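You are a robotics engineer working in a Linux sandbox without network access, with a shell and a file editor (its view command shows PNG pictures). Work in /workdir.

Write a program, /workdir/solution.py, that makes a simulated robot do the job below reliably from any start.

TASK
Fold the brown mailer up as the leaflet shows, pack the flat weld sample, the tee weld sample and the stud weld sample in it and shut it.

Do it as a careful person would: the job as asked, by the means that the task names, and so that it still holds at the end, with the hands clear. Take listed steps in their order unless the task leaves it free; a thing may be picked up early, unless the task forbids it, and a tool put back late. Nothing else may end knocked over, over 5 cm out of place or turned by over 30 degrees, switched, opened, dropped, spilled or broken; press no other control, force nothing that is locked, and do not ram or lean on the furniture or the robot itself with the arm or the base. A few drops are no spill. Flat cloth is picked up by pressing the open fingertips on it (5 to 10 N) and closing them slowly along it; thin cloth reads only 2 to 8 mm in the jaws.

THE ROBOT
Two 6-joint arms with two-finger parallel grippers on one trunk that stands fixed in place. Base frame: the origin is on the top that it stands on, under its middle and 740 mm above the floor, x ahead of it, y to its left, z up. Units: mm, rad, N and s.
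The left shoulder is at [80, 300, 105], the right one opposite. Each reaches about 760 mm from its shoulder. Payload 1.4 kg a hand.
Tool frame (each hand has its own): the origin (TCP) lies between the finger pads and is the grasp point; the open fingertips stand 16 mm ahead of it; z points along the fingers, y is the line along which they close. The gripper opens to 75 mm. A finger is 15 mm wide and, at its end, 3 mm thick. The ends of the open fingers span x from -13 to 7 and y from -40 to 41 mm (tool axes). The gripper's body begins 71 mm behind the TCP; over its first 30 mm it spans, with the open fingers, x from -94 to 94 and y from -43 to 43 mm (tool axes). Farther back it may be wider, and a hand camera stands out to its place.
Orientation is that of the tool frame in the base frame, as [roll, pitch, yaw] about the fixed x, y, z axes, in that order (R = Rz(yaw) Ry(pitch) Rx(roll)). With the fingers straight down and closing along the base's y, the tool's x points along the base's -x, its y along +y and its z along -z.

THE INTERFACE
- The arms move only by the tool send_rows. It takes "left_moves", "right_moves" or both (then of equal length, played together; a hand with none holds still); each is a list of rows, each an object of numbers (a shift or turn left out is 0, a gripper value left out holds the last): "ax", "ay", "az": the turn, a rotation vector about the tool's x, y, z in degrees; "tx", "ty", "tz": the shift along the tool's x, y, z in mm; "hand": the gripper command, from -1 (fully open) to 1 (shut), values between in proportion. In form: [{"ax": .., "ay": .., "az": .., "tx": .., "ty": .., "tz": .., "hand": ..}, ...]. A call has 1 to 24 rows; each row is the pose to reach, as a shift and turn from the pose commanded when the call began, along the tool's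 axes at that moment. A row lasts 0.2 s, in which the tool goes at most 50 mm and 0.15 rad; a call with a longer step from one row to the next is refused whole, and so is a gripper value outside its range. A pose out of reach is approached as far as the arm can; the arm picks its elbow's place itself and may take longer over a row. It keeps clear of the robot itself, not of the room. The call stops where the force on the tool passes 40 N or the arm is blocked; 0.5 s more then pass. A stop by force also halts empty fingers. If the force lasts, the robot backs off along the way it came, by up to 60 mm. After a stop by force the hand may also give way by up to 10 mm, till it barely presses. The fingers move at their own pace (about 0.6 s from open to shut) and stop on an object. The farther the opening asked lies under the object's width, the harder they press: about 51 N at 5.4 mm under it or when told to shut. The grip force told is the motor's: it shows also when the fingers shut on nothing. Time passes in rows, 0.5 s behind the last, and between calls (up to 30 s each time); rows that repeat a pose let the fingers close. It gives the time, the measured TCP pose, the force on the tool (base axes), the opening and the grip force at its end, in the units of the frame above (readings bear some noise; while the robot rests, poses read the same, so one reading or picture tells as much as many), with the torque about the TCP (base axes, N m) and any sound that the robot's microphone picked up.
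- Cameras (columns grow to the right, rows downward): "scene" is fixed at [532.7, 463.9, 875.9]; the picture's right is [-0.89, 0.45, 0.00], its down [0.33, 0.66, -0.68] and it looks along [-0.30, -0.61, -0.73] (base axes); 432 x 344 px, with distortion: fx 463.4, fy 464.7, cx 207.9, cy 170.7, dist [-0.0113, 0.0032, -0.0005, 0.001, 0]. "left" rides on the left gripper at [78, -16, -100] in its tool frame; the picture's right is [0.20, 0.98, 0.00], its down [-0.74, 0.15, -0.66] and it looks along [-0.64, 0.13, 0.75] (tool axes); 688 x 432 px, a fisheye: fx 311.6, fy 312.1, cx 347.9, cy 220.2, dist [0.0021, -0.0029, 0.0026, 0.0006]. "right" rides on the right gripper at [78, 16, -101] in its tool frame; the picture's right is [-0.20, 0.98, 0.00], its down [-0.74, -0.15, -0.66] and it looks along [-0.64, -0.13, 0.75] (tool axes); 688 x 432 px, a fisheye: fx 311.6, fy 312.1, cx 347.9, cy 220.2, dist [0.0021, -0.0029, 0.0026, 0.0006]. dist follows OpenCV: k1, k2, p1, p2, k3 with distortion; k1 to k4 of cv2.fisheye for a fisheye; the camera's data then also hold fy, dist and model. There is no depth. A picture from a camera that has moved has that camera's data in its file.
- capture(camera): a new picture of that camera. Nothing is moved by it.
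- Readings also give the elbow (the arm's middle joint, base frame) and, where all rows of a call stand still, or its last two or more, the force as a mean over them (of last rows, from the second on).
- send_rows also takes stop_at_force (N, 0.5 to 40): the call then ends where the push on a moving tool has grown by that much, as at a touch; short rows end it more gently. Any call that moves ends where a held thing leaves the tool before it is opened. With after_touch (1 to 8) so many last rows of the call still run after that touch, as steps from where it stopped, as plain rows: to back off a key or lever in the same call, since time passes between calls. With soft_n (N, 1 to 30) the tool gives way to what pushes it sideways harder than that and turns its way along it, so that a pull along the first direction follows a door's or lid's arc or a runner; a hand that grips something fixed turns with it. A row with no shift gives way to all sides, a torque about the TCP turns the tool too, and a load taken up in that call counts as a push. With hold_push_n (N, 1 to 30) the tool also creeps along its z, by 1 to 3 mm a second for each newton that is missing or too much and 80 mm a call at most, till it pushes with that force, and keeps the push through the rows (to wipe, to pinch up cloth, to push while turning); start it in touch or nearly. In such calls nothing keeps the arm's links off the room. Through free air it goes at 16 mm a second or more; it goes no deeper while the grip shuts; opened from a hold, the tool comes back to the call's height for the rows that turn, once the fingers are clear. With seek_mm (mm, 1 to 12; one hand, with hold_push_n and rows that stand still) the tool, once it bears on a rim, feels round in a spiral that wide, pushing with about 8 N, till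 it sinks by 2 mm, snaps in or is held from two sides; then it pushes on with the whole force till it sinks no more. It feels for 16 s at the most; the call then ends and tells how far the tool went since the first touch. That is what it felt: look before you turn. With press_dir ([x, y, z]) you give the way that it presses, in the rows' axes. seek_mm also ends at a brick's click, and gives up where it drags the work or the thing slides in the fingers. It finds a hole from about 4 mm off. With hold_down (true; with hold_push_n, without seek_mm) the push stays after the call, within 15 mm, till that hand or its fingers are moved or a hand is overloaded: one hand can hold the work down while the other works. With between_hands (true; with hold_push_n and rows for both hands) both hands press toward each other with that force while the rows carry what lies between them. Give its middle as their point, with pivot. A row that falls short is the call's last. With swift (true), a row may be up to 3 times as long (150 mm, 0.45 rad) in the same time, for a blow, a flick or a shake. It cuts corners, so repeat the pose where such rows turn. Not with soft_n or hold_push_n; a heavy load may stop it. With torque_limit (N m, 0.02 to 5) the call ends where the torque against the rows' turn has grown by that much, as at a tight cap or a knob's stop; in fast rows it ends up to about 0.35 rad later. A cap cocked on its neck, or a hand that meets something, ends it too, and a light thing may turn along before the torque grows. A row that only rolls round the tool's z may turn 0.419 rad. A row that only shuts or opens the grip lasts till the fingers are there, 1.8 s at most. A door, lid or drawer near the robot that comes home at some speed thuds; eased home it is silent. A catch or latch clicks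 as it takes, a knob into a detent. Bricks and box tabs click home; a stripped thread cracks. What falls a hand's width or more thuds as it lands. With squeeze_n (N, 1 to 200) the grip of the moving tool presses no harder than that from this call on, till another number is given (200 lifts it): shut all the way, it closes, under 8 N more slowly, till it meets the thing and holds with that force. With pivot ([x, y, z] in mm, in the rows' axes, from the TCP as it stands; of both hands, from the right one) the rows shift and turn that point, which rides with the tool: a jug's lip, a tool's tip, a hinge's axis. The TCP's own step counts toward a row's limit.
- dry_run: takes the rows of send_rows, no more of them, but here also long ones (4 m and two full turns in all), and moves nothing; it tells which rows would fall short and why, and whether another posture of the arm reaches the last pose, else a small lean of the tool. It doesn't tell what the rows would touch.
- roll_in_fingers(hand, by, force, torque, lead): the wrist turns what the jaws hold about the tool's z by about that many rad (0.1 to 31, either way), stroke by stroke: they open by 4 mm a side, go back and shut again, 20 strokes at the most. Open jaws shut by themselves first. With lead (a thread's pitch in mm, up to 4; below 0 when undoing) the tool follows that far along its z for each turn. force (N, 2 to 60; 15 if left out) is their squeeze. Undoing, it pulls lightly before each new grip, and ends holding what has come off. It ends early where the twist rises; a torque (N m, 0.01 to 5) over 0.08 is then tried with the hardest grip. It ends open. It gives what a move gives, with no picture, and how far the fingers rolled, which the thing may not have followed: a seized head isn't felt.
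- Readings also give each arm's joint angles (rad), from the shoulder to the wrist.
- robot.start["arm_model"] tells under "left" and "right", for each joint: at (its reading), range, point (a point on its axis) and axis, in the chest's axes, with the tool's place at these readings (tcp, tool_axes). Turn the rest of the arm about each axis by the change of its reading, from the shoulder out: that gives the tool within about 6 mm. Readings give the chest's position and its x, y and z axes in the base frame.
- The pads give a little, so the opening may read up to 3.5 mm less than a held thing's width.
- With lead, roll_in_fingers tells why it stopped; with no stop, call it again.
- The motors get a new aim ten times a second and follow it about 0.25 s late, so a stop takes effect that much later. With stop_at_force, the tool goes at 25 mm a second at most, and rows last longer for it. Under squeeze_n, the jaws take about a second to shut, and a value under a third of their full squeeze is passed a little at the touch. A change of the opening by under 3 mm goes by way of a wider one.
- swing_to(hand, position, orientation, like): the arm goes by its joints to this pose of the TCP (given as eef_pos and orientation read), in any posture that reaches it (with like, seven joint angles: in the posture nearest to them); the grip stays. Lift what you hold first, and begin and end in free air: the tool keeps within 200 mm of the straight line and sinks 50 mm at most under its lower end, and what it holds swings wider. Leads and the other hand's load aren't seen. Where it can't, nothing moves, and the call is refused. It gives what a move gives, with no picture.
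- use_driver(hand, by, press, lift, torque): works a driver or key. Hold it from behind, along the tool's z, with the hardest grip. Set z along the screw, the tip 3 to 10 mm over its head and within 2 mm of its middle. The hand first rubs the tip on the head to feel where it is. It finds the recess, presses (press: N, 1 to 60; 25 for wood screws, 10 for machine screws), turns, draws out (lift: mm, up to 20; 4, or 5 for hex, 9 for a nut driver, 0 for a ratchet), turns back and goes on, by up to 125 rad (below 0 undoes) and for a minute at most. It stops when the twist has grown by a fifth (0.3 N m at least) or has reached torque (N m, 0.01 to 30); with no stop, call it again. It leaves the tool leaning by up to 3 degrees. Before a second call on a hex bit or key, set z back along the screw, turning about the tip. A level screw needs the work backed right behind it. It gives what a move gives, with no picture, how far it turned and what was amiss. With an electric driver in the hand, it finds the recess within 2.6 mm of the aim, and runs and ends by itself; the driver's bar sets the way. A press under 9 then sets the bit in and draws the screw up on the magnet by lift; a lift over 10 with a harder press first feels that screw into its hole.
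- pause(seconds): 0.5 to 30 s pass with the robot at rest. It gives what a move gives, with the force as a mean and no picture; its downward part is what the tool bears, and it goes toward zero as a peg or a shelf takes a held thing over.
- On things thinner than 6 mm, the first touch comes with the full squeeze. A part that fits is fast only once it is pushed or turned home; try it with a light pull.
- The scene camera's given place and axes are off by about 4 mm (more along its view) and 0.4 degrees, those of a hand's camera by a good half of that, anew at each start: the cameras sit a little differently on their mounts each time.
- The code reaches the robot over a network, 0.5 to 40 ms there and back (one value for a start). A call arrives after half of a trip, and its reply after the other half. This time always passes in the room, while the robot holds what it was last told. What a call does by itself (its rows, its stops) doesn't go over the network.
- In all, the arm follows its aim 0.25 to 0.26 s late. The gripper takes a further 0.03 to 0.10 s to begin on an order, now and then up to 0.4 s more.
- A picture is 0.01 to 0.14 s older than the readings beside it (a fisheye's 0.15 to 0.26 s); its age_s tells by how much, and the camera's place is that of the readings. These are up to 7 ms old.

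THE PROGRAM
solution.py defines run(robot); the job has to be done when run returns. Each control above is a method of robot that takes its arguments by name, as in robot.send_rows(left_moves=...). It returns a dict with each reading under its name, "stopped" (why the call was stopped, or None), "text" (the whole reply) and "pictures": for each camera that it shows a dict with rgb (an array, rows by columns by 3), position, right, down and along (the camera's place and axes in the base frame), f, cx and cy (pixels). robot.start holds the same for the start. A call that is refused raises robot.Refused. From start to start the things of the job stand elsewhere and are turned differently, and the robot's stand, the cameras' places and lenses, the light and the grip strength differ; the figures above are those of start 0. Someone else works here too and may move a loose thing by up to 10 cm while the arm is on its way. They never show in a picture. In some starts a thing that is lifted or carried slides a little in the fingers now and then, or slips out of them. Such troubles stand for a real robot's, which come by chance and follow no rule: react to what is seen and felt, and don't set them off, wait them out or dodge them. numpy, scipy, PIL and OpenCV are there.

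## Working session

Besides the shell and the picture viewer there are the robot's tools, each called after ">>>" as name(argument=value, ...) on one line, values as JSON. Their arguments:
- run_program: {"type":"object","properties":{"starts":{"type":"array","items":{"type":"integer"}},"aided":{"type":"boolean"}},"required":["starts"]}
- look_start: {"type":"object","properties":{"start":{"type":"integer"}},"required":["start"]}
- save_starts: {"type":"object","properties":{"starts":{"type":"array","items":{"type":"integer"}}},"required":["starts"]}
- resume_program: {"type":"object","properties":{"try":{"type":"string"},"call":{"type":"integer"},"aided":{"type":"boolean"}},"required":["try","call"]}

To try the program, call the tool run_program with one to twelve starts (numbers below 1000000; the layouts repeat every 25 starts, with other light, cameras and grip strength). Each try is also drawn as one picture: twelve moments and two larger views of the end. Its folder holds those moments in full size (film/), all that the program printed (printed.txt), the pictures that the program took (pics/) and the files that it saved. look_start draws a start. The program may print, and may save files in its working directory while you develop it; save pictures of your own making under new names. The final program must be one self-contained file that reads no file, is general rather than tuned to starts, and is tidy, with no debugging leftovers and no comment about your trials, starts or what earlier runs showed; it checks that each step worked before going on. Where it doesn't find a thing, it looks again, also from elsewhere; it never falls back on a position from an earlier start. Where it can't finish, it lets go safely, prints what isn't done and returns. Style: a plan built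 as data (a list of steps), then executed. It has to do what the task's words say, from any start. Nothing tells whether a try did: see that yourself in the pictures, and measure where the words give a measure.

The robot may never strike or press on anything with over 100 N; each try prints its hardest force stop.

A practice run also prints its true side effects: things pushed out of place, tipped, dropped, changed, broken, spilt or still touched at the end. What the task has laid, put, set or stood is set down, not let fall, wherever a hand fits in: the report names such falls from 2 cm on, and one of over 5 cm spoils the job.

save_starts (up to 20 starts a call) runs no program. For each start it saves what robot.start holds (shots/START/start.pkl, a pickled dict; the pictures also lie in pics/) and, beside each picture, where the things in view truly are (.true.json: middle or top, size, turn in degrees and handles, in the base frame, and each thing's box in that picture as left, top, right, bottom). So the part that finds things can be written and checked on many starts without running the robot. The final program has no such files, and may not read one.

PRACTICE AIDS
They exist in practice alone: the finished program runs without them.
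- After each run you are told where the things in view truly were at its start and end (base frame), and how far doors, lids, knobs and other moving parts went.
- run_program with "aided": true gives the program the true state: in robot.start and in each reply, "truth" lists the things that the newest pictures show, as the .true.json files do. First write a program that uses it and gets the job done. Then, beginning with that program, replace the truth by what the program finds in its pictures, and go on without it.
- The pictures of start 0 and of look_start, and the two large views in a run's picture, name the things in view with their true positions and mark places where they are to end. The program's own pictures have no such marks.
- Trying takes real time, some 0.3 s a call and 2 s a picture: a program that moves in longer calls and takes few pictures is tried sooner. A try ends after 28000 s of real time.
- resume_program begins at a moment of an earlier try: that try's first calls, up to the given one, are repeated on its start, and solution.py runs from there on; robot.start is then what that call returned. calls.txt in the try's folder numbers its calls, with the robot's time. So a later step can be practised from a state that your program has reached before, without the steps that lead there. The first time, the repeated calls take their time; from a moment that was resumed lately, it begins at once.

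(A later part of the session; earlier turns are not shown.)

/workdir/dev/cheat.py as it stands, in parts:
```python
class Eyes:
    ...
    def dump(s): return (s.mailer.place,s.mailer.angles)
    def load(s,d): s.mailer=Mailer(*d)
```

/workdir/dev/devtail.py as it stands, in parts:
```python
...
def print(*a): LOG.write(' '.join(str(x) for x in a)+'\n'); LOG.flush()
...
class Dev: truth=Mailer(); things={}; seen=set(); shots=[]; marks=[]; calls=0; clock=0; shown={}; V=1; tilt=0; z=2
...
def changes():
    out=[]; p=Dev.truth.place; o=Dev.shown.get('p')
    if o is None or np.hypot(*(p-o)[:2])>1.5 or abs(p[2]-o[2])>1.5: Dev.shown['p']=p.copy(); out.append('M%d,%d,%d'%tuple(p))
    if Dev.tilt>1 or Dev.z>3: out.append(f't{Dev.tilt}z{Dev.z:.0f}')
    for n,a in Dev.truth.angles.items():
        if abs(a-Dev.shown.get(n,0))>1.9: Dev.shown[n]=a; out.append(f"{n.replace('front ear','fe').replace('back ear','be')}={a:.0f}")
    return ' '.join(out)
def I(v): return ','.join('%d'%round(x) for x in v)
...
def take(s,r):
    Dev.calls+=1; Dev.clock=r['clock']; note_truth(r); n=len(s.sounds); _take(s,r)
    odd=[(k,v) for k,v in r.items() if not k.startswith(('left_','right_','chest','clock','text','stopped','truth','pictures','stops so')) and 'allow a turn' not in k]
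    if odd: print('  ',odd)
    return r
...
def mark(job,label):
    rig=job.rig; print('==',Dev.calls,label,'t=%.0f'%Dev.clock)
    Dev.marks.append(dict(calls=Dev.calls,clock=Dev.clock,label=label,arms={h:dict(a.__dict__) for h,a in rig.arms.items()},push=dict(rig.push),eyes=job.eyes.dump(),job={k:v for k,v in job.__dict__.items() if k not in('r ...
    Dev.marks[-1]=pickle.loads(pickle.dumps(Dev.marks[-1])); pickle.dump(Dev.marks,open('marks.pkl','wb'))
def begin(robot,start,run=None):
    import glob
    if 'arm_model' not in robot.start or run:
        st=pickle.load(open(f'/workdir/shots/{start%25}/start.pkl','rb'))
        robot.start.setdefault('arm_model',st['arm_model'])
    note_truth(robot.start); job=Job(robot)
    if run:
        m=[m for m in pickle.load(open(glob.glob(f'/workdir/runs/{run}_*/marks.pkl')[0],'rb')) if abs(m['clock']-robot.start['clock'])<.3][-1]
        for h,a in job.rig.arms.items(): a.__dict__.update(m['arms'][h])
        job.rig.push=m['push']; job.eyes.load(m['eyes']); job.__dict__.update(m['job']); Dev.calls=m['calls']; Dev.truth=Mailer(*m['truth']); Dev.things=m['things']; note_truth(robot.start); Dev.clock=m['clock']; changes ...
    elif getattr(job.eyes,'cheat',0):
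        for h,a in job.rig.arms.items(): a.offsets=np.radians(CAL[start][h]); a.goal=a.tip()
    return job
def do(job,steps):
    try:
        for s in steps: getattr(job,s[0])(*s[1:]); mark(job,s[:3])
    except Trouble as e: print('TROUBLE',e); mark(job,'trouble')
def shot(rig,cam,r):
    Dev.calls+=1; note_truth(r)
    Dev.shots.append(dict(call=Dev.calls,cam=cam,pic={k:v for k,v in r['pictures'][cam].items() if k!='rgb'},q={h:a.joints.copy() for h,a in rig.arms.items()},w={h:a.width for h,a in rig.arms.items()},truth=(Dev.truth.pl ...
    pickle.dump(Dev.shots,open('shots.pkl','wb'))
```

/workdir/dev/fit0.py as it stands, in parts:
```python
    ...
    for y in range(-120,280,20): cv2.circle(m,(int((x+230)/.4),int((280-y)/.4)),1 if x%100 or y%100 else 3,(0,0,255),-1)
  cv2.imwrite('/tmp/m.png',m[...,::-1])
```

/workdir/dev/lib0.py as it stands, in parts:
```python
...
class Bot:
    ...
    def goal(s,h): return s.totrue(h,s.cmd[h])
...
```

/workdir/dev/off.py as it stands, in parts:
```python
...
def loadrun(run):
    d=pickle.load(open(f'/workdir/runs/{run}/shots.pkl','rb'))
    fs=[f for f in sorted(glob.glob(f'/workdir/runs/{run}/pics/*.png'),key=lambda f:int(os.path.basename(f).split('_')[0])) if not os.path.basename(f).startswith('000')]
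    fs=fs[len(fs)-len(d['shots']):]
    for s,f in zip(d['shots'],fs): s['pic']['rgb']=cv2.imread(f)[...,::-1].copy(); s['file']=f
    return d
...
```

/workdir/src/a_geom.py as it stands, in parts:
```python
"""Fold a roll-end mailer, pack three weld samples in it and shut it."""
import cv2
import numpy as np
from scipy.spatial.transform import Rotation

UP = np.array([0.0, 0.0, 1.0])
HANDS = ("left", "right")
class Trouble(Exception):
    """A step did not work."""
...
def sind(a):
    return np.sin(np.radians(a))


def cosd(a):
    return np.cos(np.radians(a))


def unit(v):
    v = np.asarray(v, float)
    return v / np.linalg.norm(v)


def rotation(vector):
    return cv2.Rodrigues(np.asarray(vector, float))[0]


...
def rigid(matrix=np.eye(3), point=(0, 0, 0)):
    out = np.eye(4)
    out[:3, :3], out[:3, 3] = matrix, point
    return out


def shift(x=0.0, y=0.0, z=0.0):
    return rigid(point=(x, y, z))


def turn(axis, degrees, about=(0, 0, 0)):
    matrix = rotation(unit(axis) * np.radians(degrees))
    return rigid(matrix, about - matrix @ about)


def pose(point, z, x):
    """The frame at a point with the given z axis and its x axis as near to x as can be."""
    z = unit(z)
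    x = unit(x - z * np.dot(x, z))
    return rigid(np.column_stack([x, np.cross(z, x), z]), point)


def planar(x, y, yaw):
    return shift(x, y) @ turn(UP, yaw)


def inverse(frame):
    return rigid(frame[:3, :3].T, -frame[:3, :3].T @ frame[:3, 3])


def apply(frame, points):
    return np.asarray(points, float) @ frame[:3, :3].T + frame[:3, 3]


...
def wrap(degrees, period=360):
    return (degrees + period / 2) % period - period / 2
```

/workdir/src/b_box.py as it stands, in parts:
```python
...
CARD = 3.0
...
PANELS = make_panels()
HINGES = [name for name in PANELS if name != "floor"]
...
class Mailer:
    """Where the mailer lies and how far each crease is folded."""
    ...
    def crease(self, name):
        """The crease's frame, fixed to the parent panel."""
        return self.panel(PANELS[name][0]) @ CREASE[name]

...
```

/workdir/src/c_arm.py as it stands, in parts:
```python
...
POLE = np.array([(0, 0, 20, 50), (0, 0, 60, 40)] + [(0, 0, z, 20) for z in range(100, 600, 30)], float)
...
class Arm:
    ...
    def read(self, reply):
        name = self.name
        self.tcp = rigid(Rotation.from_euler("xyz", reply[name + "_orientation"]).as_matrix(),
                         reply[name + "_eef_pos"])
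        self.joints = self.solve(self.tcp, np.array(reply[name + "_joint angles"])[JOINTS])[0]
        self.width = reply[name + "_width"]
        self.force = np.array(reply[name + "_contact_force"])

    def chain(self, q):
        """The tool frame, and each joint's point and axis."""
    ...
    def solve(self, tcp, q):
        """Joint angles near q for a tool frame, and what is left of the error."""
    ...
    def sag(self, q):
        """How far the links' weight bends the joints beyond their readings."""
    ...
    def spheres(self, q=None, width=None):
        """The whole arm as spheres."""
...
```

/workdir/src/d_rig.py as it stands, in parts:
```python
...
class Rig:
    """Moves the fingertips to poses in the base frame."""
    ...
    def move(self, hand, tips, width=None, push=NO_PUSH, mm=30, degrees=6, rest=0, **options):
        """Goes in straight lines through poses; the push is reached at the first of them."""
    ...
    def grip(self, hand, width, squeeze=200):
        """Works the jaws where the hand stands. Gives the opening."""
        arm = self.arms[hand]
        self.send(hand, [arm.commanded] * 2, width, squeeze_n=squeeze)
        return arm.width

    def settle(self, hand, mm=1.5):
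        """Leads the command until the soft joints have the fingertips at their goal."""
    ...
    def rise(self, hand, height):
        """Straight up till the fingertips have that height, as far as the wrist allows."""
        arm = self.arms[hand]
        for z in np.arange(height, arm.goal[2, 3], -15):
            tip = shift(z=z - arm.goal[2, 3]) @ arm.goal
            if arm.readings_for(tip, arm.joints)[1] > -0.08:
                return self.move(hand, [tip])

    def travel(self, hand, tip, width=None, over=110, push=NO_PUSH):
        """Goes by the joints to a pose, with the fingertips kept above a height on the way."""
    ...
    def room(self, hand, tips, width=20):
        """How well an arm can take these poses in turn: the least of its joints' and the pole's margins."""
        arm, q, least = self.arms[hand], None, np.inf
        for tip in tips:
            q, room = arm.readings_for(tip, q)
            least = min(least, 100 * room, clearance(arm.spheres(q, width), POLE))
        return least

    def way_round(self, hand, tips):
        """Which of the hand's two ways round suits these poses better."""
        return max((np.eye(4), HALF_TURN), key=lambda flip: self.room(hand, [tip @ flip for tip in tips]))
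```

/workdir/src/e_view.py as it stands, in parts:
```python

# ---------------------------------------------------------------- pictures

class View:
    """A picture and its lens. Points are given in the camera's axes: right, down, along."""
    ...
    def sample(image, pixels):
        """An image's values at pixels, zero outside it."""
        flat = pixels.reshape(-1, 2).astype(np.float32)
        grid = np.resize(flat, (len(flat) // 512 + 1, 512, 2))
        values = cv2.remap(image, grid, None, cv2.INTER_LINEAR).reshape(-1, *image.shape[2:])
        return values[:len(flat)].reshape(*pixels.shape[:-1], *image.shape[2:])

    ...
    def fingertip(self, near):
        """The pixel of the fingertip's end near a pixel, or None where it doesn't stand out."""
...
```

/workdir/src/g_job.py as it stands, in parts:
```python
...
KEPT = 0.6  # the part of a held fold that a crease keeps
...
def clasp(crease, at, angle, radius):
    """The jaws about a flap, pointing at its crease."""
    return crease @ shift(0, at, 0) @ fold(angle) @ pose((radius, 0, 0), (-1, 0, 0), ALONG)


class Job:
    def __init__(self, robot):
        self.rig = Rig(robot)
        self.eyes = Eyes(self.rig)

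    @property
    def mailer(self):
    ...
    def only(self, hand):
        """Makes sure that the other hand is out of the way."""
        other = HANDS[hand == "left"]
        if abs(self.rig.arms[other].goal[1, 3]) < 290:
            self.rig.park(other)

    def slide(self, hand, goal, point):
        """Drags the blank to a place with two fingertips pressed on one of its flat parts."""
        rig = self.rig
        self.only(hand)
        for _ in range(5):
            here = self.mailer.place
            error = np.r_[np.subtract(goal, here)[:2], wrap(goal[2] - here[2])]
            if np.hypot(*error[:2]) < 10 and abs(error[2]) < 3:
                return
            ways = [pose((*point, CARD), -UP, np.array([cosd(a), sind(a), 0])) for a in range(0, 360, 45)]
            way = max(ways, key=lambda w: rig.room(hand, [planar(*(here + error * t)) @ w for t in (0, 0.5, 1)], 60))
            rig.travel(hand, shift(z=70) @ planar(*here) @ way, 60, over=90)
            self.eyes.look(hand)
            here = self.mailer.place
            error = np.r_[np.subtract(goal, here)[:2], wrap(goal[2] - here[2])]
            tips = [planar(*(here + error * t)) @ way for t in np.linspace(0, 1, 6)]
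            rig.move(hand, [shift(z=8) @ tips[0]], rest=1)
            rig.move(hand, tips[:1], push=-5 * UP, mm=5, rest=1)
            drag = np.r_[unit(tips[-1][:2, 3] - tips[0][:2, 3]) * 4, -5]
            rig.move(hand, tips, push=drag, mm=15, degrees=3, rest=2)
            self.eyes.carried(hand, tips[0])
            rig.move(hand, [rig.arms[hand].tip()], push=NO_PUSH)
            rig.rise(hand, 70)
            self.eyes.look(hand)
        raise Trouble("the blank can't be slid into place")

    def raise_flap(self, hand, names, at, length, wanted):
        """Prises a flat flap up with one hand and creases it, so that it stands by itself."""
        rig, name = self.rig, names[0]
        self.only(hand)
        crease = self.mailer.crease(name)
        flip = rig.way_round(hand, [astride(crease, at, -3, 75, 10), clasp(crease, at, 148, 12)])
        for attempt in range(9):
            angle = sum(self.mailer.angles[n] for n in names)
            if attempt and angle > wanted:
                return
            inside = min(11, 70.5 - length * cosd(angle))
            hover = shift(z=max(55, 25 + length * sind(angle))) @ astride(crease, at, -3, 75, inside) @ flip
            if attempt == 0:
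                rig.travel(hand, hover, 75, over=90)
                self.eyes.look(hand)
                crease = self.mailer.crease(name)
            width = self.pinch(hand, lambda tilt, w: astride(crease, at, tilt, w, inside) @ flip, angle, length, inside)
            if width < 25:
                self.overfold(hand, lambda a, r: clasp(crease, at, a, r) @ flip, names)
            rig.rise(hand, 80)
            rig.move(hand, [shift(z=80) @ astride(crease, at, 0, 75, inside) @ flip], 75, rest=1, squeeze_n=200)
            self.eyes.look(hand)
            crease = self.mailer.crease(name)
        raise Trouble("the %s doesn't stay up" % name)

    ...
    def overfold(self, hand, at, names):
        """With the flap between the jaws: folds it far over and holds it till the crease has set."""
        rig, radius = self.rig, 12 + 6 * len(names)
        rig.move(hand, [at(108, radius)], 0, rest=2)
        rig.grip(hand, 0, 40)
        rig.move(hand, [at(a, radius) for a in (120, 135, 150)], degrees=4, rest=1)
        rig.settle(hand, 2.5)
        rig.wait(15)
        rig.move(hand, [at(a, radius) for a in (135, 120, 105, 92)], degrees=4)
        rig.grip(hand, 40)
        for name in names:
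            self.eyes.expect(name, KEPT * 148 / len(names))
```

```bash
cd /workdir; cat > src/f_eyes.py <<'E'


def make_marks():
    """Points along the flat blank's edges: (panel, panel across the edge or -1, x, y, outward x, outward y)."""
    names, marks = list(PANELS), []
    shapes = [np.float32(PANELS[name][3]) for name in names]
    for index, shape in enumerate(shapes):
        corners = shape if cv2.contourArea(shape, True) > 0 else shape[::-1]
        for a, b in zip(corners, np.roll(corners, -1, 0)):
            n, along = int(np.linalg.norm(b - a) / 5), unit(b - a)
            out = np.array([along[1], -along[0]])
            for point in (a + (b - a) * (i + 0.5) / n for i in range(n)):
                across = next((k for k, other in enumerate(shapes) if k != index
                               and cv2.pointPolygonTest(other, tuple(point + 3.5 * out), False) >= 0), -1)
                if across < 0 or PANELS[names[across]][0] != names[index]:
                    marks.append((index, across, *point, *out))
    return np.array(marks)


def lineage(name):
    return [] if name == "floor" else [name] + lineage(PANELS[name][0])


def covered(mailer, eye, points):
    """Which points the mailer's panels hide from an eye."""
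    hidden = np.zeros(len(points), bool)
    for name in PANELS:
        flat = inverse(mailer.panel(name))
        start, ends = apply(flat, eye), apply(flat, points)
        part = (CARD / 2 - start[2]) / (ends[:, 2] - start[2] + 1e-9)
        met = (start + part[:, None] * (ends - start))[:, :2]
        inside = (met @ HULLS[name][:, :2].T + HULLS[name][:, 2]).max(1) < 1.5
        hidden |= inside & (part > 0) & (part < 1) & (np.abs(ends[:, 2] - CARD / 2) > 2.5)
    return hidden


def shadowed(spheres, eye, points):
    """Which points these spheres hide from an eye."""
    middles = spheres[:, :3] - eye
    clear = np.linalg.norm(middles, axis=1) > spheres[:, 3] + 22
    lengths = np.linalg.norm(points - eye, axis=1)[:, None]
    reach = (points - eye) / lengths @ middles[clear].T
    miss = (middles[clear] ** 2).sum(1) - reach ** 2
    return ((reach > 0) & (reach < lengths) & (miss < (spheres[clear, 3] + 1.5) ** 2)).any(1)


def nudge(values):
    """A small shift (mm) and turn (degrees) as a frame."""
    return rigid(rotation(np.radians(values[3:])), values[:3])


def twist(point, axis):
    """Turn and shift at the origin for one degree about an axis."""
    return np.radians(np.r_[axis, np.cross(point, axis)])


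MARKS = make_marks()
OWNER, ACROSS = MARKS[:, 0].astype(int), MARKS[:, 1].astype(int)
IS_CREASE = np.array([k >= 0 and PANELS[list(PANELS)[i]][0] == list(PANELS)[k] for i, k in zip(OWNER, ACROSS)])
HULLS = {name: ConvexHull(panel[3]).equations for name, panel in PANELS.items()}
HANGS_ON = np.array([[hinge in lineage(name) for hinge in HINGES] for name in PANELS])

# What the pictures tell, and how well it is known beforehand (mm, degrees).
UNKNOWNS = {"place": [300, 300, 90], "angles": [0.2] * len(HINGES), "scene": [4] * 3 + [0.4] * 3,
            "shake": [0.3] * 3 + [0.07] * 3}
for side in HANDS:
    UNKNOWNS |= {side: [2] * 3 + [0.25] * 3, side + " joints": [1.5, 1.5, 1.5, 2.7, 2.7, 2.7],
                 side + " play": [0.1, 0.1, 0.1, 0.3, 0.3, 0.3]}
ENDS = np.cumsum([len(spread) for spread in UNKNOWNS.values()])
PART = {name: np.arange(end - len(spread), end) for (name, spread), end in zip(UNKNOWNS.items(), ENDS)}


class Eyes:
    """A Kalman filter over the mailer's place and folds and the arms' and cameras' errors, fed by edges."""

    def __init__(self, rig):
        self.rig = rig
        self.state = np.zeros(ENDS[-1])
        self.doubt = np.diag(np.concatenate(list(UNKNOWNS.values())) ** 2)
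        self.posture = {hand: arm.joints for hand, arm in rig.arms.items()}
        self.random = np.random.default_rng(0)
        self.support = {}

    @property
    def mailer(self):
        return Mailer(self.state[PART["place"]], dict(zip(HINGES, self.state[PART["angles"]])))

    def forget(self, indices, values, spreads):
        self.state[indices] = values
        self.doubt[indices, :] = self.doubt[:, indices] = 0
        self.doubt[indices, indices] = np.square(spreads)

    def expect(self, name, angle, spread=8):
        """A crease has been worked and should now stand at about this angle."""
        self.forget([PART["angles"][HINGES.index(name)]], angle, spread)

    def spread(self, name):
        index = PART["angles"][HINGES.index(name)]
        return np.sqrt(self.doubt[index, index])

    def disturb(self, mm=3, degrees=1.2):
        """The mailer has been touched, so it may have slid."""
        self.doubt[PART["place"], PART["place"]] += np.square([mm, mm, degrees])

    def carried(self, motion, mm=4, degrees=2):
        """The mailer has gone along with a hand."""
        frame, place = motion @ self.mailer.frame(), self.mailer.place
        yaw = np.degrees(np.arctan2(frame[1, 0], frame[0, 0]))
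        self.state[PART["place"]] = *frame[:2, 3], place[2] + wrap(yaw - place[2])
        self.disturb(mm, degrees)

    def camera(self, view, name):
        """The camera's true frame, and how each unknown moves it."""
        twists = np.zeros((len(self.state), 6))
        frame = view.given
        if name in HANDS:
            arm = self.rig.arms[name]
            errors = np.radians(self.state[PART[name + " joints"]] + self.state[PART[name + " play"]])
            tcp, points, axes = arm.chain(arm.joints + errors + arm.sag(arm.joints))
            frame = tcp @ inverse(arm.tcp) @ frame
            twists[PART[name + " joints"]] = twists[PART[name + " play"]] = list(map(twist, points, axes))
        frame = frame @ nudge(self.state[PART[name]] + self.state[PART["shake"]])
        axes = frame[:3, :3].T
        twists[PART[name]] = twists[PART["shake"]] = np.vstack(
            [np.c_[0 * axes, axes], [twist(frame[:3, 3], axis) for axis in axes]])
        return frame, twists

    def obstacles(self):
        return np.vstack([POLE] + [arm.spheres() for arm in self.rig.arms.values()])

    def edges(self, view, name):
        """The mailer's edges that should show: points, their pixels and how the unknowns move these."""
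        mailer, (camera, twists) = self.mailer, self.camera(view, name)
        frames, eye = np.array([mailer.panel(panel) for panel in PANELS]), camera[:3, 3]
        own, other = frames[OWNER], frames[ACROSS]
        flat = np.c_[MARKS[:, 2:4], np.full(len(MARKS), CARD / 2), np.ones(len(MARKS))]
        points, beside = (np.einsum("nij,nj->ni", f, flat)[:, :3] for f in (own, other))
        out, face = np.einsum("nij,nj->ni", own[:, :3, :2], MARKS[:, 4:]), own[:, :3, 2]
        along, sight = np.cross(face, out), eye - points
        front, next_front = (np.sign((sight * f[:, :3, 2]).sum(1))[:, None] for f in (own, other))
        bend = np.degrees(np.arccos((face * other[:, :3, 2]).sum(1).clip(-1, 1)))
        narrow = np.array([panel[:3] in ("top", "inn") for panel in PANELS])[OWNER]
        scored = IS_CREASE & (bend < 10) & (front[:, 0] > 0) & ~narrow
        folded = IS_CREASE & (bend > 30)
        cut = ~IS_CREASE & ((ACROSS < 0) | (np.linalg.norm(points - beside, axis=1) > 6))
        thick = cut & ((sight * out).sum(1) > 0)
        lift = np.where(folded[:, None], (front * face + next_front * other[:, :3, 2]) * 0.75, front * face)
        points = points + CARD / 2 * lift * ~thick[:, None]

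        def pixels(p):
            return view.pixels(apply(inverse(camera), p))

        at = pixels(points)
        flow = np.stack([pixels(points + step) - at for step in np.eye(3)], -1)
        tangent = np.einsum("nij,nj->ni", flow, along)
        scale = view.focus[0] / np.linalg.norm(sight, axis=1)
        normals = tangent[:, ::-1] * (1, -1) / np.linalg.norm(tangent, axis=1)[:, None]
        pull = np.einsum("ni,nij->nj", normals, flow)
        widths = thick * CARD * np.abs((pull * face).sum(1)) + scored * 6 * np.abs((pull * out).sum(1))
        shown = ((scored & (widths > 3) | folded | cut) & (view.sample(view.usable, at) > 0.9) & (points[:, 2] > -1)
                 & (np.linalg.norm(tangent, axis=1) > 0.35 * scale)
                 & ~covered(mailer, eye, points) & ~shadowed(self.obstacles(), eye, points))
        wrench = np.c_[np.cross(points, pull), pull]
        moves = -wrench @ twists.T
        moves[:, PART["place"]] = np.c_[pull[:, :2], wrench @ twist(mailer.frame()[:3, 3], UP)]
        creases = [mailer.crease(hinge) for hinge in HINGES]
        moves[:, PART["angles"]] = wrench @ np.array([twist(c[:3, 3], -c[:3, 1]) for c in creases]).T * HANGS_ON[OWNER]
        noise = np.hypot(0.7, scale * np.select([cut, scored], [0.4, 0.7], 1.2))
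        return SimpleNamespace(**{key: value[shown] for key, value in dict(
            points=points, out=out, at=at, normals=normals, widths=widths, scored=scored, cut=cut, moves=moves,
            noise=noise, owner=OWNER).items()})

    @staticmethod
    def matches(view, edges, windows):
        """For each edge point the four strongest edges across it: their offsets in pixels and strengths."""
        offsets = np.arange(-windows.max() - 1, windows.max() + 1.1, 0.5)
        normals = edges.normals[:, None]
        line = edges.at[:, None] + normals * offsets[:, None]
        half = normals * np.maximum(edges.widths, 2)[:, None, None] / 2

        def slope(pixels, blur):
            return sum(view.slope(pixels + k * normals[..., ::-1] * (1, -1), normals, blur) for k in (-2, 0, 2)) / 3

        def band(blur):
            return np.sqrt(np.maximum(-slope(line - half, blur), 0) * np.maximum(slope(line + half, blur), 0))

        step = np.abs(slope(line, 0.9)) / 0.1
        thick = np.maximum(band(0.9) / 0.06, np.minimum(step, 1.2) * (edges.widths < 3)[:, None])
        strength = np.where(edges.scored[:, None], np.minimum(band(2.5) / 0.022, 1 + band(2.5)),
                            np.where(edges.widths[:, None] > 1, thick, step)) * view.sample(view.usable, line)
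        peaks = (strength >= maximum_filter1d(strength, 7)) & (strength > 0.45) & (np.abs(offsets) < windows[:, None])
        best = np.argsort(-strength * peaks, axis=1)[:, :4]
        return offsets[best], np.take_along_axis(np.minimum(strength, 1.3) / 1.3 * peaks, best, 1)

    def roughly(self, view, name, prior, share):
        """Draws many guesses at the unknowns and closes in on those that put most edges on edges."""
        edges = self.edges(view, name)
        values, vectors = np.linalg.eigh(self.doubt)
        root = vectors * np.sqrt(values.clip(1e-9))
        _, sizes, ways = np.linalg.svd(edges.moves @ root, full_matrices=False)
        ways = ways[:max(1, (sizes > 5).sum())].T
        effect = np.float32(edges.moves @ root @ ways)
        lead = ways.T @ np.linalg.solve(root, self.state - prior)
        offsets, strengths = map(np.float32, self.matches(
            view, edges, (3 * share * np.linalg.norm(effect, axis=1) + 4).clip(0, 70)))
        guesses = self.random.normal(0, 1.2 * share, (2500, ways.shape[1]))
        for _ in range(7):
            moved = np.float32(guesses) @ effect.T
            blur = np.maximum(0.3 * moved.std(0), 1.5)
            fit = np.max([s / (1 + ((moved - o) / blur) ** 2) for o, s in zip(offsets.T, strengths.T)], 0)
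            order = np.argsort(((guesses + lead) ** 2).sum(1) - fit.sum(1))[:40]
            best = guesses[order]
            guesses = best[self.random.integers(0, 40, 900) * self.random.integers(1, 41, 900) // 40]
            guesses = guesses + self.random.normal(0, 0.6 / np.sqrt(40), (900, 40)) @ (best - best.mean(0))
        self.state += root @ ways @ best[:10].mean(0)

    def finely(self, view, name, prior, window):
        """One robust least-squares step. Gives the edges, which of them were found, and the new doubt."""
        edges = self.edges(view, name)
        offsets, strengths = self.matches(view, edges, window * edges.noise + 1)
        nearest = (strengths / (1 + (offsets / window) ** 2)).argmax(1)[:, None]
        offsets, strengths = (np.take_along_axis(a, nearest, 1)[:, 0] for a in (offsets, strengths))
        known, step = np.linalg.inv(self.doubt), np.zeros(len(prior))
        for slack in (window / 2, window / 3, 1):
            misses = (offsets - edges.moves @ step) / edges.noise
            weights = strengths / (1 + (misses / slack) ** 2) ** 2 / (2 * edges.noise) ** 2
            doubt = np.linalg.inv(known + edges.moves.T * weights @ edges.moves)
            step = doubt @ (edges.moves.T @ (weights * offsets) + known @ (prior - self.state))
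        self.state += step
        return edges, (strengths > 0) & (np.abs(misses) < 1.5), (doubt + doubt.T) / 2

    def fit(self, view, name):
        """Fits the mailer to a picture. Gives False, and changes nothing, where it doesn't match."""
        prior = self.state.copy()
        for stage, value in ((self.roughly, 1), (self.roughly, 0.35), (self.finely, 5), (self.finely, 3),
                             (self.finely, 2.5)):
            if len(self.edges(view, name).at) < 30:
                self.state = prior
                return False
            result = stage(view, name, prior, value)
        edges, found, doubt = result
        self.support = {panel: (found[edges.owner == k].sum(), (edges.owner == k).sum())
                        for k, panel in enumerate(PANELS)}
        if found[edges.cut].mean() < 0.6 if edges.cut.sum() > 15 else found.mean() < 0.7:
            self.state = prior
            return False
        self.doubt = doubt
        return True

    def search(self, view, name, mm, degrees):
        """Looks for the mailer far from where it was, in a plan view of the picture."""
        camera, mailer, cell = self.camera(view, name)[0], self.mailer, 3
        frames = np.array([mailer.panel(panel) for panel in PANELS])[OWNER]
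        points = np.einsum("nij,nj->ni", frames, np.c_[MARKS[:, 2:4], np.ones((len(MARKS), 2))])[:, :3]
        along = np.einsum("nij,nj->ni", frames[:, :3, :2], MARKS[:, :3:-1] * (-1, 1))
        use = ((ACROSS < 0) | IS_CREASE & (points[:, 2] > 20)) & (np.abs(along[:, 2]) < 0.3)
        use &= ~covered(mailer, camera[:3, 3], points)
        arms, along, layers = (points - mailer.frame()[:3, 3])[use], along[use], np.round(points[use, 2] / 12)
        n, margin = mm // cell, 310 // cell
        steps = np.arange(-n - margin, n + margin + 1) * cell
        ground = np.stack(np.meshgrid(steps + mailer.place[0], steps + mailer.place[1], indexing="ij"), -1)
        maps = {}
        for layer in np.unique(layers):
            plane = np.dstack([ground, np.full(ground.shape[:2], 12 * layer + 2)])
            at = view.pixels(apply(inverse(camera), plane))
            level = cv2.GaussianBlur(view.sample(view.level, at), (0, 0), 0.9)
            usable = cv2.erode(view.sample(view.usable, at), np.ones((5, 5), np.uint8))
            dx, dy = np.gradient(level)
            for k in range(12):
                across, lengthwise = (np.abs(dx * cosd(15 * k + a) + dy * sind(15 * k + a)) for a in (90, 0))
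                edge = np.float32(np.minimum((across - lengthwise) / 0.04, 1).clip(0) * usable)
                edge = cv2.dilate(edge, np.ones((3, 3), np.uint8))
                maps[layer, k] = edge - cv2.blur(edge, (15, 15))
        best = []
        for yaw in np.arange(-degrees, degrees + 1, 3):
            cells = np.round(apply(turn(UP, yaw), arms)[:, :2] / cell).astype(int) + margin
            bins = np.round((np.degrees(np.arctan2(along[:, 1], along[:, 0])) + yaw) / 15).astype(int) % 12
            score = sum(maps[layer, k][i:i + 2 * n + 1, j:j + 2 * n + 1]
                        for (i, j), layer, k in list(zip(cells, layers, bins))[::2])
            i, j = np.unravel_index(score.argmax(), score.shape)
            best.append((score.max(), (i - n) * cell, (j - n) * cell, yaw))
        return mailer.place + max(best)[1:]

    def locate(self, view, name, mm, degrees):
        """Fits the mailer to a picture after a wide search."""
        state, doubt = self.state.copy(), self.doubt.copy()
        place = self.search(view, name, mm, degrees)
        self.forget(PART["place"], place, [25, 25, 6] if self.unaimed(name) else [8, 8, 2.5])
        if not self.fit(view, name):
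            self.state, self.doubt = state, doubt
            return False
        return True

    def unaimed(self, name):
        return name in HANDS and np.trace(self.doubt[np.ix_(*[PART[name + " joints"]] * 2)]) > 25

    def see_fingers(self, view, hand):
        """Learns from the open fingertips' pixels how the camera sits on its hand."""
        arm = self.rig.arms[hand]
        for sign in (-1, 1):
            tip = apply(inverse(view.given) @ arm.tcp, (6.5, sign * (arm.width / 2 + 1.5), 15.5))
            mount = self.state[PART[hand]]
            at = [view.pixels(apply(inverse(nudge(mount + step)), tip)) for step in np.vstack([np.zeros(6), np.eye(6)])]
            seen = view.fingertip(at[0])
            if seen is not None:
                moves = np.zeros((2, len(self.state)))
                moves[:, PART[hand]] = (at[1:] - at[0]).T
                gain = self.doubt @ moves.T @ np.linalg.inv(moves @ self.doubt @ moves.T + 0.5 * np.eye(2))
                self.state += gain @ (seen - at[0])
                self.doubt -= gain @ moves @ self.doubt

    def age(self, name):
        """Lets the passing errors fade as the arm moves, and the folded creases creep."""
        self.forget(PART["shake"], 0, UNKNOWNS["shake"])
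        bent = PART["angles"][np.abs(self.state[PART["angles"]]) > 3]
        self.doubt[bent, bent] += 1
        if name in HANDS:
            joints, play = self.rig.arms[name].joints, PART[name + " play"]
            kept = np.exp(-np.linalg.norm(joints - self.posture[name]) / 0.8)
            self.posture[name] = joints
            self.state[play] *= kept
            self.doubt[play, :] *= kept
            self.doubt[:, play] *= kept
            self.doubt[play, play] += (1 - kept ** 2) * np.square(UNKNOWNS[name + " play"])

    def tell_arms(self):
        for hand, arm in self.rig.arms.items():
            before = arm.tip()
            arm.offsets = np.radians(self.state[PART[hand + " joints"]] + self.state[PART[hand + " play"]])
            arm.goal = arm.tip() @ inverse(before) @ arm.goal

    def take(self, name):
        self.age(name)
        return View(self.rig.robot.capture(camera=name)["pictures"][name])

    def look(self, name):
        """Takes a picture and fits the mailer to it. Gives whether that worked."""
        view = self.take(name)
        seen = not self.unaimed(name) and self.fit(view, name) or self.locate(view, name, 120, 30)
        self.tell_arms()
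        return seen
E
sed -i 's/^import cv2$/from types import SimpleNamespace\n\nimport cv2/; s/^from scipy.spatial.transform import Rotation/from scipy.ndimage import maximum_filter1d\nfrom scipy.spatial import ConvexHull\nfrom scipy.spatial.transform import Rotation/' src/a_geom.py
cat > dev/ol.py <<'E'
# offline helpers
import glob,pickle,json,time,sys
exec(''.join(open(f).read() for f in sorted(glob.glob('/workdir/src/[a-y]_*.py'))))
np.set_printoptions(suppress=True,precision=1,linewidth=200)
class FakeRobot:
    def __init__(s,start): s.start=pickle.load(open(f'/workdir/shots/{start%25}/start.pkl','rb'))
def truth0(start):
    T={}
    for f in glob.glob(f'/workdir/shots/{start}/pics/*.true.json'):
        t=json.load(open(f)); t=t if isinstance(t,list) else t['things']
        T.update({x['name']:x for x in t})
    return T
def draw(eyes,view,name):
    im=np.ascontiguousarray(view.rgb[...,::-1].astype(np.uint8)); e=eyes.edges(view,name)
    if len(e.at):
        o,s=eyes.matches(view,e,1.5*e.noise+.6)
        for a,f,c in zip(e.at,s.max(1)>0,e.cut): cv2.circle(im,tuple(int(v) for v in np.round(a*8)),7,((0,255,0) if c else (255,200,0)) if f else (0,0,255),-1,cv2.LINE_AA,3)
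    return im
def grid(ims,c,s=1):
    ims=[cv2.resize(i,None,fx=s,fy=s,interpolation=cv2.INTER_AREA) for i in ims]; H=max(i.shape[0] for i in ims); W=max(i.shape[1] for i in ims); out=np.zeros((H*-(-len(ims)//c),W*c,3),np.uint8)
    for k,i in enumerate(ims): out[k//c*H:k//c*H+i.shape[0],k%c*W:k%c*W+i.shape[1]]=i
    cv2.imwrite('/tmp/m.png',out)
def loadrun(run):
    d=glob.glob(f'/workdir/runs/{run}*')[0]; S=pickle.load(open(d+'/shots.pkl','rb'))
    F=sorted([f for f in glob.glob(d+'/pics/*.png') if '/000_' not in f],key=lambda f:int(f.split('/')[-1].split('_')[0]))[-len(S):]
    for s,f in zip(S,F): s['pic']['rgb']=cv2.imread(f)[...,::-1].copy()
    return int(d.split('start')[-1]),S
def setarms(rig,s):
    for h,a in rig.arms.items(): a.joints=s['q'][h]; a.width=s['w'][h]; a.tcp=a.chain(a.joints)[0]
E
cat > /tmp/t1.py <<'E'
exec(open('/workdir/dev/ol.py').read())
ims=[]
for s in range(25):
    r=FakeRobot(s); rig=Rig(r); e=Eyes(rig); t=truth0(s)['brown mailer']; e.state[:3]=(300,0,0)
    v=View(r.start['pictures']['scene']); t0=time.time(); p=e.search(v,'scene',480,180); t1=time.time()-t0
    e.forget(PART['place'],p,[8,8,2.5]); ok=e.fit(v,'scene'); T=np.r_[t['centre'][:2],t['yaw']]
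    f=lambda p:np.r_[(p-T)[:2],wrap((p-T)[2])]
    print(s,f(p),f(e.mailer.place),ok,np.sum(list(e.support.values()),0),'%.1f %.1f'%(t1,time.time()-t0-t1)); ims.append(draw(e,v,'scene'))
grid(ims[:12],4,.9)
E
python3 /tmp/t1.py
```

```text
0 [-2. -2.  1.] [-0.7  1.5  0.5] True [218 226] 0.7 0.2
1 [2. 3. 0.] [-0.8  1.9  0.6] True [252 255] 0.6 0.2
2 [  4. -11.   1.] [ 3.3 -7.8  0.1] True [172 195] 0.7 0.5
3 [-4. -7.  0.] [-2.2 -4.5 -0.1] True [281 286] 0.6 0.5
4 [ 11. -18.  -2.] [ 12.  -14.2  -0.3] True [207 225] 0.6 0.3
5 [-4. -6.  0.] [-2.7 -6.8 -0.4] True [263 274] 0.5 0.2
6 [0. 9. 1.] [-0.3  2.8  0.1] True [205 212] 0.5 0.1
7 [-5.  2.  0.] [-3.9  2.5 -0.4] True [270 276] 0.5 0.2
8 [7. 1. 2.] [6.  1.3 0.8] True [152 174] 0.7 0.3
9 [3. 5. 0.] [-2.4 -1.7  0.7] True [270 287] 0.7 0.5
10 [-8.  3.  0.] [-6.3  4.  -0.1] True [272 282] 0.6 0.3
11 [ 2. -9.  1.] [-0.4 -6.8  0.2] True [166 168] 0.6 0.3
12 [ 4. -2. -1.] [-0.6 -2.2  0.2] True [200 208] 0.5 0.4
13 [ 3.  1. -1.] [ 2.9  4.5 -0.3] True [220 238] 0.7 0.3
14 [-4.  1. -2.] [-2.9  3.5 -0.7] True [238 253] 0.6 0.2
15 [-19. -10.   0.] [-17.6  -6.6   0.6] True [238 247] 0.6 0.5
16 [-8.  6.  0.] [-4.3  3.4  0.2] True [216 222] 0.8 0.3
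17 [5. 0. 0.] [ 5.7 -0.9 -0.4] True [272 287] 0.6 0.5
18 [ 3. -2.  0.] [ 2.9 -2.5  0.1] True [217 237] 0.6 0.2
19 [-4.  3. -2.] [-4.4  4.3 -0.3] True [224 241] 0.7 0.4
20 [ 12. -10.   1.] [ 6.4 -6.1  0.8] True [259 270] 0.6 0.4
21 [-5. -1.  0.] [-4.7  0.6 -0.2] True [249 262] 0.6 0.2
22 [0. 0. 0.] [0.7 0.4 0.3] True [231 239] 0.7 0.2
23 [-2. -7.  1.] [-4.6 -5.6  0.2] True [243 248] 0.7 0.5
24 [-5. -9. -2.] [-4.1 -8.7 -0.9] True [134 140] 0.6 0.1
```

```bash
cd /workdir; cat > /tmp/t2.py <<'E'
exec(open('/workdir/dev/ol.py').read())
st,S=loadrun('024'); r=FakeRobot(st); rig=Rig(r); e=Eyes(rig); e.state[:3]=(300,0,0)
for h in HANDS: e.see_fingers(View(r.start['pictures'][h]),h); print(e.state[PART[h]])
print(e.locate(View(r.start['pictures']['scene']),'scene',480,180)); ims=[]; last=S[0]['truth'][0]
for s in S:
    setarms(rig,s); e.age(s['cam']); v=View(s['pic']); T=s['truth'][0]; n=s['cam']
    if abs(T-last).max()>.5: e.state[:3]+=T-last+np.random.normal(0,1,3)*[6,6,3]; e.disturb(6,3)
    last=T; t0=time.time(); ok=not e.unaimed(n) and e.fit(v,n) or e.locate(v,n,120,30)
    print(s['call'],n,ok,e.mailer.place-T,np.sum(list(e.support.values()),0),e.state[PART[n+' joints']],e.state[PART[n+' play']],np.sqrt(np.diag(e.doubt)[PART[n+' joints']]),'%.1f'%(time.time()-t0)); ims.append(draw(e,v,n))
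grid([ims[i] for i in(0,3,6,7)],2,1)
E
python3 /tmp/t2.py
```

```text
[-1.8 -0.6 -2.8  0.  -0.1 -0. ]
[ 2.1 -0.3  1.5  0.   0.1 -0. ]
True
4 left False [-2.2 -4.5 -0.1] [ 28 114] [0. 0. 0. 0. 0. 0.] [0. 0. 0. 0. 0. 0.] [1.5 1.5 1.5 2.7 2.7 2.7] 0.2
13 left True [ 4.9 15.4 -1.4] [42 51] [0.1 0.1 0.1 0.1 1.9 0.5] [0. 0. 0. 0. 0. 0.] [1.4 1.3 1.3 1.5 0.8 2.1] 0.1
17 left True [18.  -9.5  1.3] [44 57] [0.1 0.1 0.  0.2 2.1 1.8] [ 0.  0. -0.  0.  0.  0.] [1.2 1.3 1.2 1.3 0.7 1.3] 0.2
21 left True [ 2.8 -4.8  2.5] [133 187] [-2.3 -0.1  0.8  2.3  2.2 -0.4] [-0.   0.   0.   0.1  0.2 -0. ] [0.9 0.6 0.5 0.5 0.4 0.6] 0.2
32 left True [5.7 9.1 3. ] [60 79] [-2.1  0.4  0.6  2.4  2.6  0.2] [-0.   0.   0.   0.1  0.4  0. ] [0.8 0.5 0.5 0.5 0.3 0.6] 0.2
36 left True [4.9 8.8 3.1] [ 60 104] [-2.2  0.3  0.8  2.1  2.6  0.2] [-0.   0.  -0.  -0.2  0.4  0.1] [0.8 0.5 0.5 0.4 0.3 0.6] 0.1
39 right True [1.7 3.  1. ] [275 303] [0.1 0.5 0.3 0.6 0.5 0. ] [0. 0. 0. 0. 0. 0.] [1.4 0.9 1.2 0.5 0.4 2.4] 0.3
45 right True [1.8 8.8 0.9] [268 311] [ 0.7  2.6 -2.1  0.4  0.3  0.2] [ 0.   0.1  0.  -0.4 -0.  -0. ] [1.3 0.7 0.9 0.4 0.4 2.3] 0.2
49 right True [6.2 7.3 2.4] [281 346] [ 0.3  2.1 -1.7  0.8  0.3 -1.7] [ 0.  -0.1 -0.   0.5  0.  -0.1] [1.3 0.7 0.9 0.4 0.3 1.7] 0.2
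55 right True [3.9 7.8 2.5] [204 325] [ 0.3  2.5 -2.   0.8  0.2 -2. ] [ 0.   0.   0.   0.1 -0.  -0.1] [1.3 0.7 0.9 0.4 0.3 1.7] 0.2
59 right True [7.1 6.8 4. ] [304 353] [ 0.   1.9 -1.3  0.9  0.2 -3.7] [ 0.  -0.2 -0.1  0.5  0.  -0.1] [1.3 0.6 0.9 0.4 0.3 1.5] 0.2
65 right True [3.8 6.5 4.2] [202 324] [ 0.   2.  -1.4  0.9  0.2 -3.7] [ 0.  -0.   0.   0.3  0.  -0. ] [1.3 0.6 0.9 0.4 0.3 1.5] 0.2
69 right True [5.7 8.4 5.3] [303 339] [ 0.   1.8 -1.4  0.9  0.3 -4.9] [ 0.  -0.2 -0.1 -0.1  0.  -0.1] [1.3 0.6 0.8 0.4 0.2 0.9] 0.2
75 right True [5.1 8.  6.1] [241 340] [ 0.   2.3 -1.9  0.9  0.4 -5.1] [ 0.  -0.  -0.  -0.4 -0.1 -0.1] [1.3 0.6 0.8 0.4 0.2 0.9] 0.2
79 right True [6.1 8.3 6.5] [302 336] [-0.1  2.1 -1.9  1.   0.3 -5.8] [ 0.  -0.2 -0.1  0.1  0.  -0.3] [1.3 0.6 0.8 0.3 0.2 0.8] 0.2
85 right False [ 9.7 12.3 10.4] [211 332] [-0.1  2.1 -1.9  1.   0.3 -5.8] [ 0.  -0.1 -0.1  0.   0.  -0.2] [1.3 0.6 0.8 0.3 0.2 0.8] 0.4
```

View /tmp/m.png

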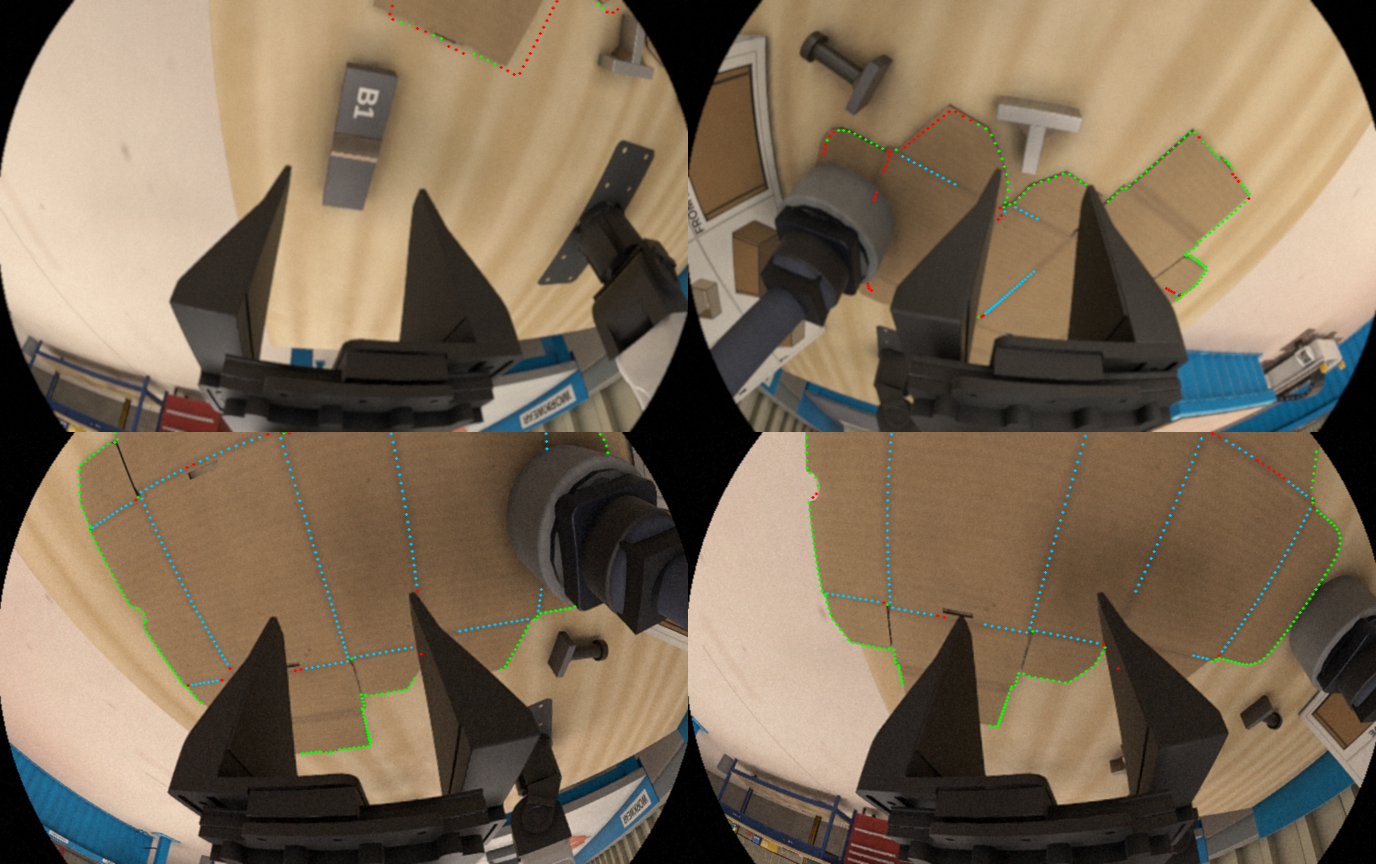

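```bash
cd /workdir; python3 - <<'E'
p='src/f_eyes.py'; s=open(p).read()
s=s.replace('''        self.age(name)
        return View(self.rig.robot.capture(camera=name)["pictures"][name])
''','''        time.sleep(0.4)
        reply = self.rig.take(self.rig.robot.capture(camera=name))
        self.age(name)
        return View(reply["pictures"][name])
''')
s=s.replace("if found[edges.cut].mean() < 0.6 if edges.cut.sum() > 15 else found.mean() < 0.7:","if found[edges.cut].mean() < 0.7 if edges.cut.sum() > 15 else found.mean() < 0.8:")
open(p,'w').write(s)
p='src/a_geom.py'; s=open(p).read()
s=s.replace('from types import','import time\nfrom types import'); open(p,'w').write(s)
p='src/g_job.py'; s=open(p).read()
a=s.index('    def slide('); b=s.index('    def raise_flap(')
s=s[:a]+'''    def see(self, hand):
        """Looks at the mailer from where a hand stands, else from higher up, else with the fixed camera."""
        if self.eyes.look(hand):
            return
        self.rig.rise(hand, self.rig.arms[hand].goal[2, 3] + 50)
        self.eyes.disturb(10, 4)
        if not self.eyes.look(hand):
            raise Trouble("the mailer isn't where it was")

    def find_mailer(self):
        eyes = self.eyes
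        for hand in HANDS:
            eyes.see_fingers(View(self.rig.robot.start["pictures"][hand]), hand)
        if not eyes.locate(eyes.take("scene"), "scene", 480, 180):
            raise Trouble("the mailer isn't to be seen")

    def survey(self, hand):
        """Looks at the mailer from several sides, which shows how far the arm's readings are off."""
        rig, base = self.rig, self.rig.arms[hand].points[0] * (1, 1, 0)
        self.only(hand)
        for roll, tilt, back in ((0, 8, 70), (80, 12, 60), (0, 35, 200), (-80, 12, 60)):
            aim = apply(self.mailer.frame(), (0, 40, 0))
            ahead = unit(aim - base)
            facing = apply(turn(UP, roll), ahead)
            away = aim - back * facing - base
            tips = [pose(base + unit(away) * np.clip(np.linalg.norm(away), least, 520) + 130 * UP,
                         ahead * sind(tilt) - UP * cosd(tilt), -facing) for least in (220, 280, 340, 400)]
            for tip in [tip for tip in tips if rig.room(hand, [tip], 75) > 5][:1]:
                rig.travel(hand, tip, 75, over=120)
                self.eyes.look(hand)

    def hold_flap(self, hand, name, at, radius, places=()):
        """Grips a standing flap from above. Gives the hand's pose in the mailer's frame."""
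        rig = self.rig
        hold = clasp(Mailer(angles=self.mailer.angles).crease(name), at, 90, radius)
        hold = hold @ rig.way_round(hand, [planar(*place) @ hold for place in (self.mailer.place, *places)])
        rig.travel(hand, shift(z=90 - radius) @ self.mailer.frame() @ hold, 60, over=100)
        self.see(hand)
        rig.move(hand, [self.mailer.frame() @ hold], rest=1)
        rig.grip(hand, 0)
        return hold

    def drag(self, hand, goal):
        """Takes the mailer to a place by its front wall."""
        rig = self.rig
        self.only(hand)
        here = self.mailer.place
        way = np.r_[np.subtract(goal, here)[:2], wrap(goal[2] - here[2])]
        places = [here + way * part for part in np.linspace(0, 1, 7)[1:]]
        hold = self.hold_flap(hand, "front", 25, 40, places)
        before = rig.arms[hand].tip()
        rig.move(hand, [shift(z=2) @ planar(*place) @ hold for place in places], mm=18, degrees=4)
        rig.move(hand, [planar(*places[-1]) @ hold], rest=1)
        rig.settle(hand, 3)
        self.eyes.carried(rig.arms[hand].tip() @ inverse(before))
        rig.grip(hand, 50)
        rig.rise(hand, 100)
        self.see(hand)

'''+s[b:]
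s=s.replace("self.eyes.look(hand)\n                crease","self.see(hand)\n                crease")
s=s.replace("""            self.eyes.look(hand)
            crease""","""            self.eyes.disturb()
            self.see(hand)
            crease""")
s=s.replace("""                self.overfold(hand, lambda a, r: clasp(crease, at, a, r) @ flip, names)
""","""                self.overfold(hand, lambda a, r: clasp(crease, at, a, r) @ flip, names)
            else:
                for n in names:
                    self.eyes.expect(n, self.mailer.angles[n] + 7 / len(names), 6)
""")
s=s.replace("""            self.eyes.expect(name, KEPT * 148 / len(names))
""","""            self.eyes.expect(name, KEPT * 148 / len(names))
        for ear in ("front ear+", "front ear-") if names == ["front"] else ():
            self.eyes.expect(ear, -4, 4)
""")
s=s.replace("        self.eyes = Eyes(self.rig)\n","        self.eyes = Eyes(self.rig)\n        self.eyes.state[0] = 300\n")
open(p,'w').write(s)
p='dev/devtail.py'; s=open(p).read()
s=s.replace("eyes=job.eyes.dump()","eyes={k:v for k,v in job.eyes.__dict__.items() if k!='rig'}").replace("job.eyes.load(m['eyes'])","job.eyes.__dict__.update(m['eyes'])")
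a=s.index("    elif getattr(job.eyes,'cheat'"); b=s.index("    return job"); s=s[:a]+s[b:]
a=s.index("def shot(")
s=s[:a]+'''def _samples(s):
    out={}
    for n in('flat','tee','stud'):
        t=Dev.things.get(n+' weld sample')
        if t: out[n]=shift(z=max(0,t['foot_top_z'][0]))@planar(*t['centre'][:2],t['yaw']+(90 if n=='tee' else 0))
    return out
if not hasattr(Eyes,'find_sample'): Eyes.samples=property(_samples)
_etake=Eyes.take
def etake(s,cam):
    v=_etake(s,cam); rig=s.rig; r=Dev.reply
    Dev.shots.append(dict(call=Dev.calls,cam=cam,pic={k:v for k,v in r['pictures'][cam].items() if k!='rgb'},q={h:a.joints.copy() for h,a in rig.arms.items()},w={h:a.width for h,a in rig.arms.items()},truth=(Dev.truth.place.copy(),dict(Dev.truth.angles)),seen=set(Dev.seen),things=dict(Dev.things),prior=(s.state.copy(),s.doubt.copy())))
    pickle.dump(Dev.shots,open('shots.pkl','wb')); return v
Eyes.take=etake
_look=Eyes.look
def look(s,cam,*a,**k):
    ok=_look(s,cam,*a,**k); m=s.mailer; T=Dev.truth; Dev.shots[-1]['post']=(s.state.copy(),ok)
    bad=' '.join('%s:%.0f/%.0f'%(n,m.angles[n],T.angles[n]) for n in HINGES if n in Dev.seen and abs(m.angles[n]-T.angles[n])>2.5)
    d=m.place-T.place; d[2]=wrap(d[2])
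    print(Dev.calls,'look',cam[0],'' if ok else 'FAILED','%d/%d'%tuple(np.sum(list(s.support.values()) or [(0,0)],0)),'d',I(d),bad,changes()); return ok
Eyes.look=look
'''
s=s.replace("    Dev.calls+=1; Dev.clock=r['clock'];","    Dev.reply=r; Dev.calls+=1; Dev.clock=r['clock'];")
open(p,'w').write(s)
E
dev/mk2 <<'E'
def run(robot):
    job=begin(robot,3); Dev.V=1
    do(job,[('find_mailer',),('survey','right'),('survey','left'),('carry','left','flat',planar(265,385,0)),('carry','left','tee',planar(270,310,0))])
    for h in HANDS: print(job.eyes.state[PART[h+' joints']],np.sqrt(np.diag(job.eyes.doubt))[PART[h+' joints']],job.eyes.state[PART[h]])
    Dev.V=2
    do(job,[('raise_flap','right',['front'],25,61,80),('drag','right',(330,0,108))])
E
```

```text
(no output)
```

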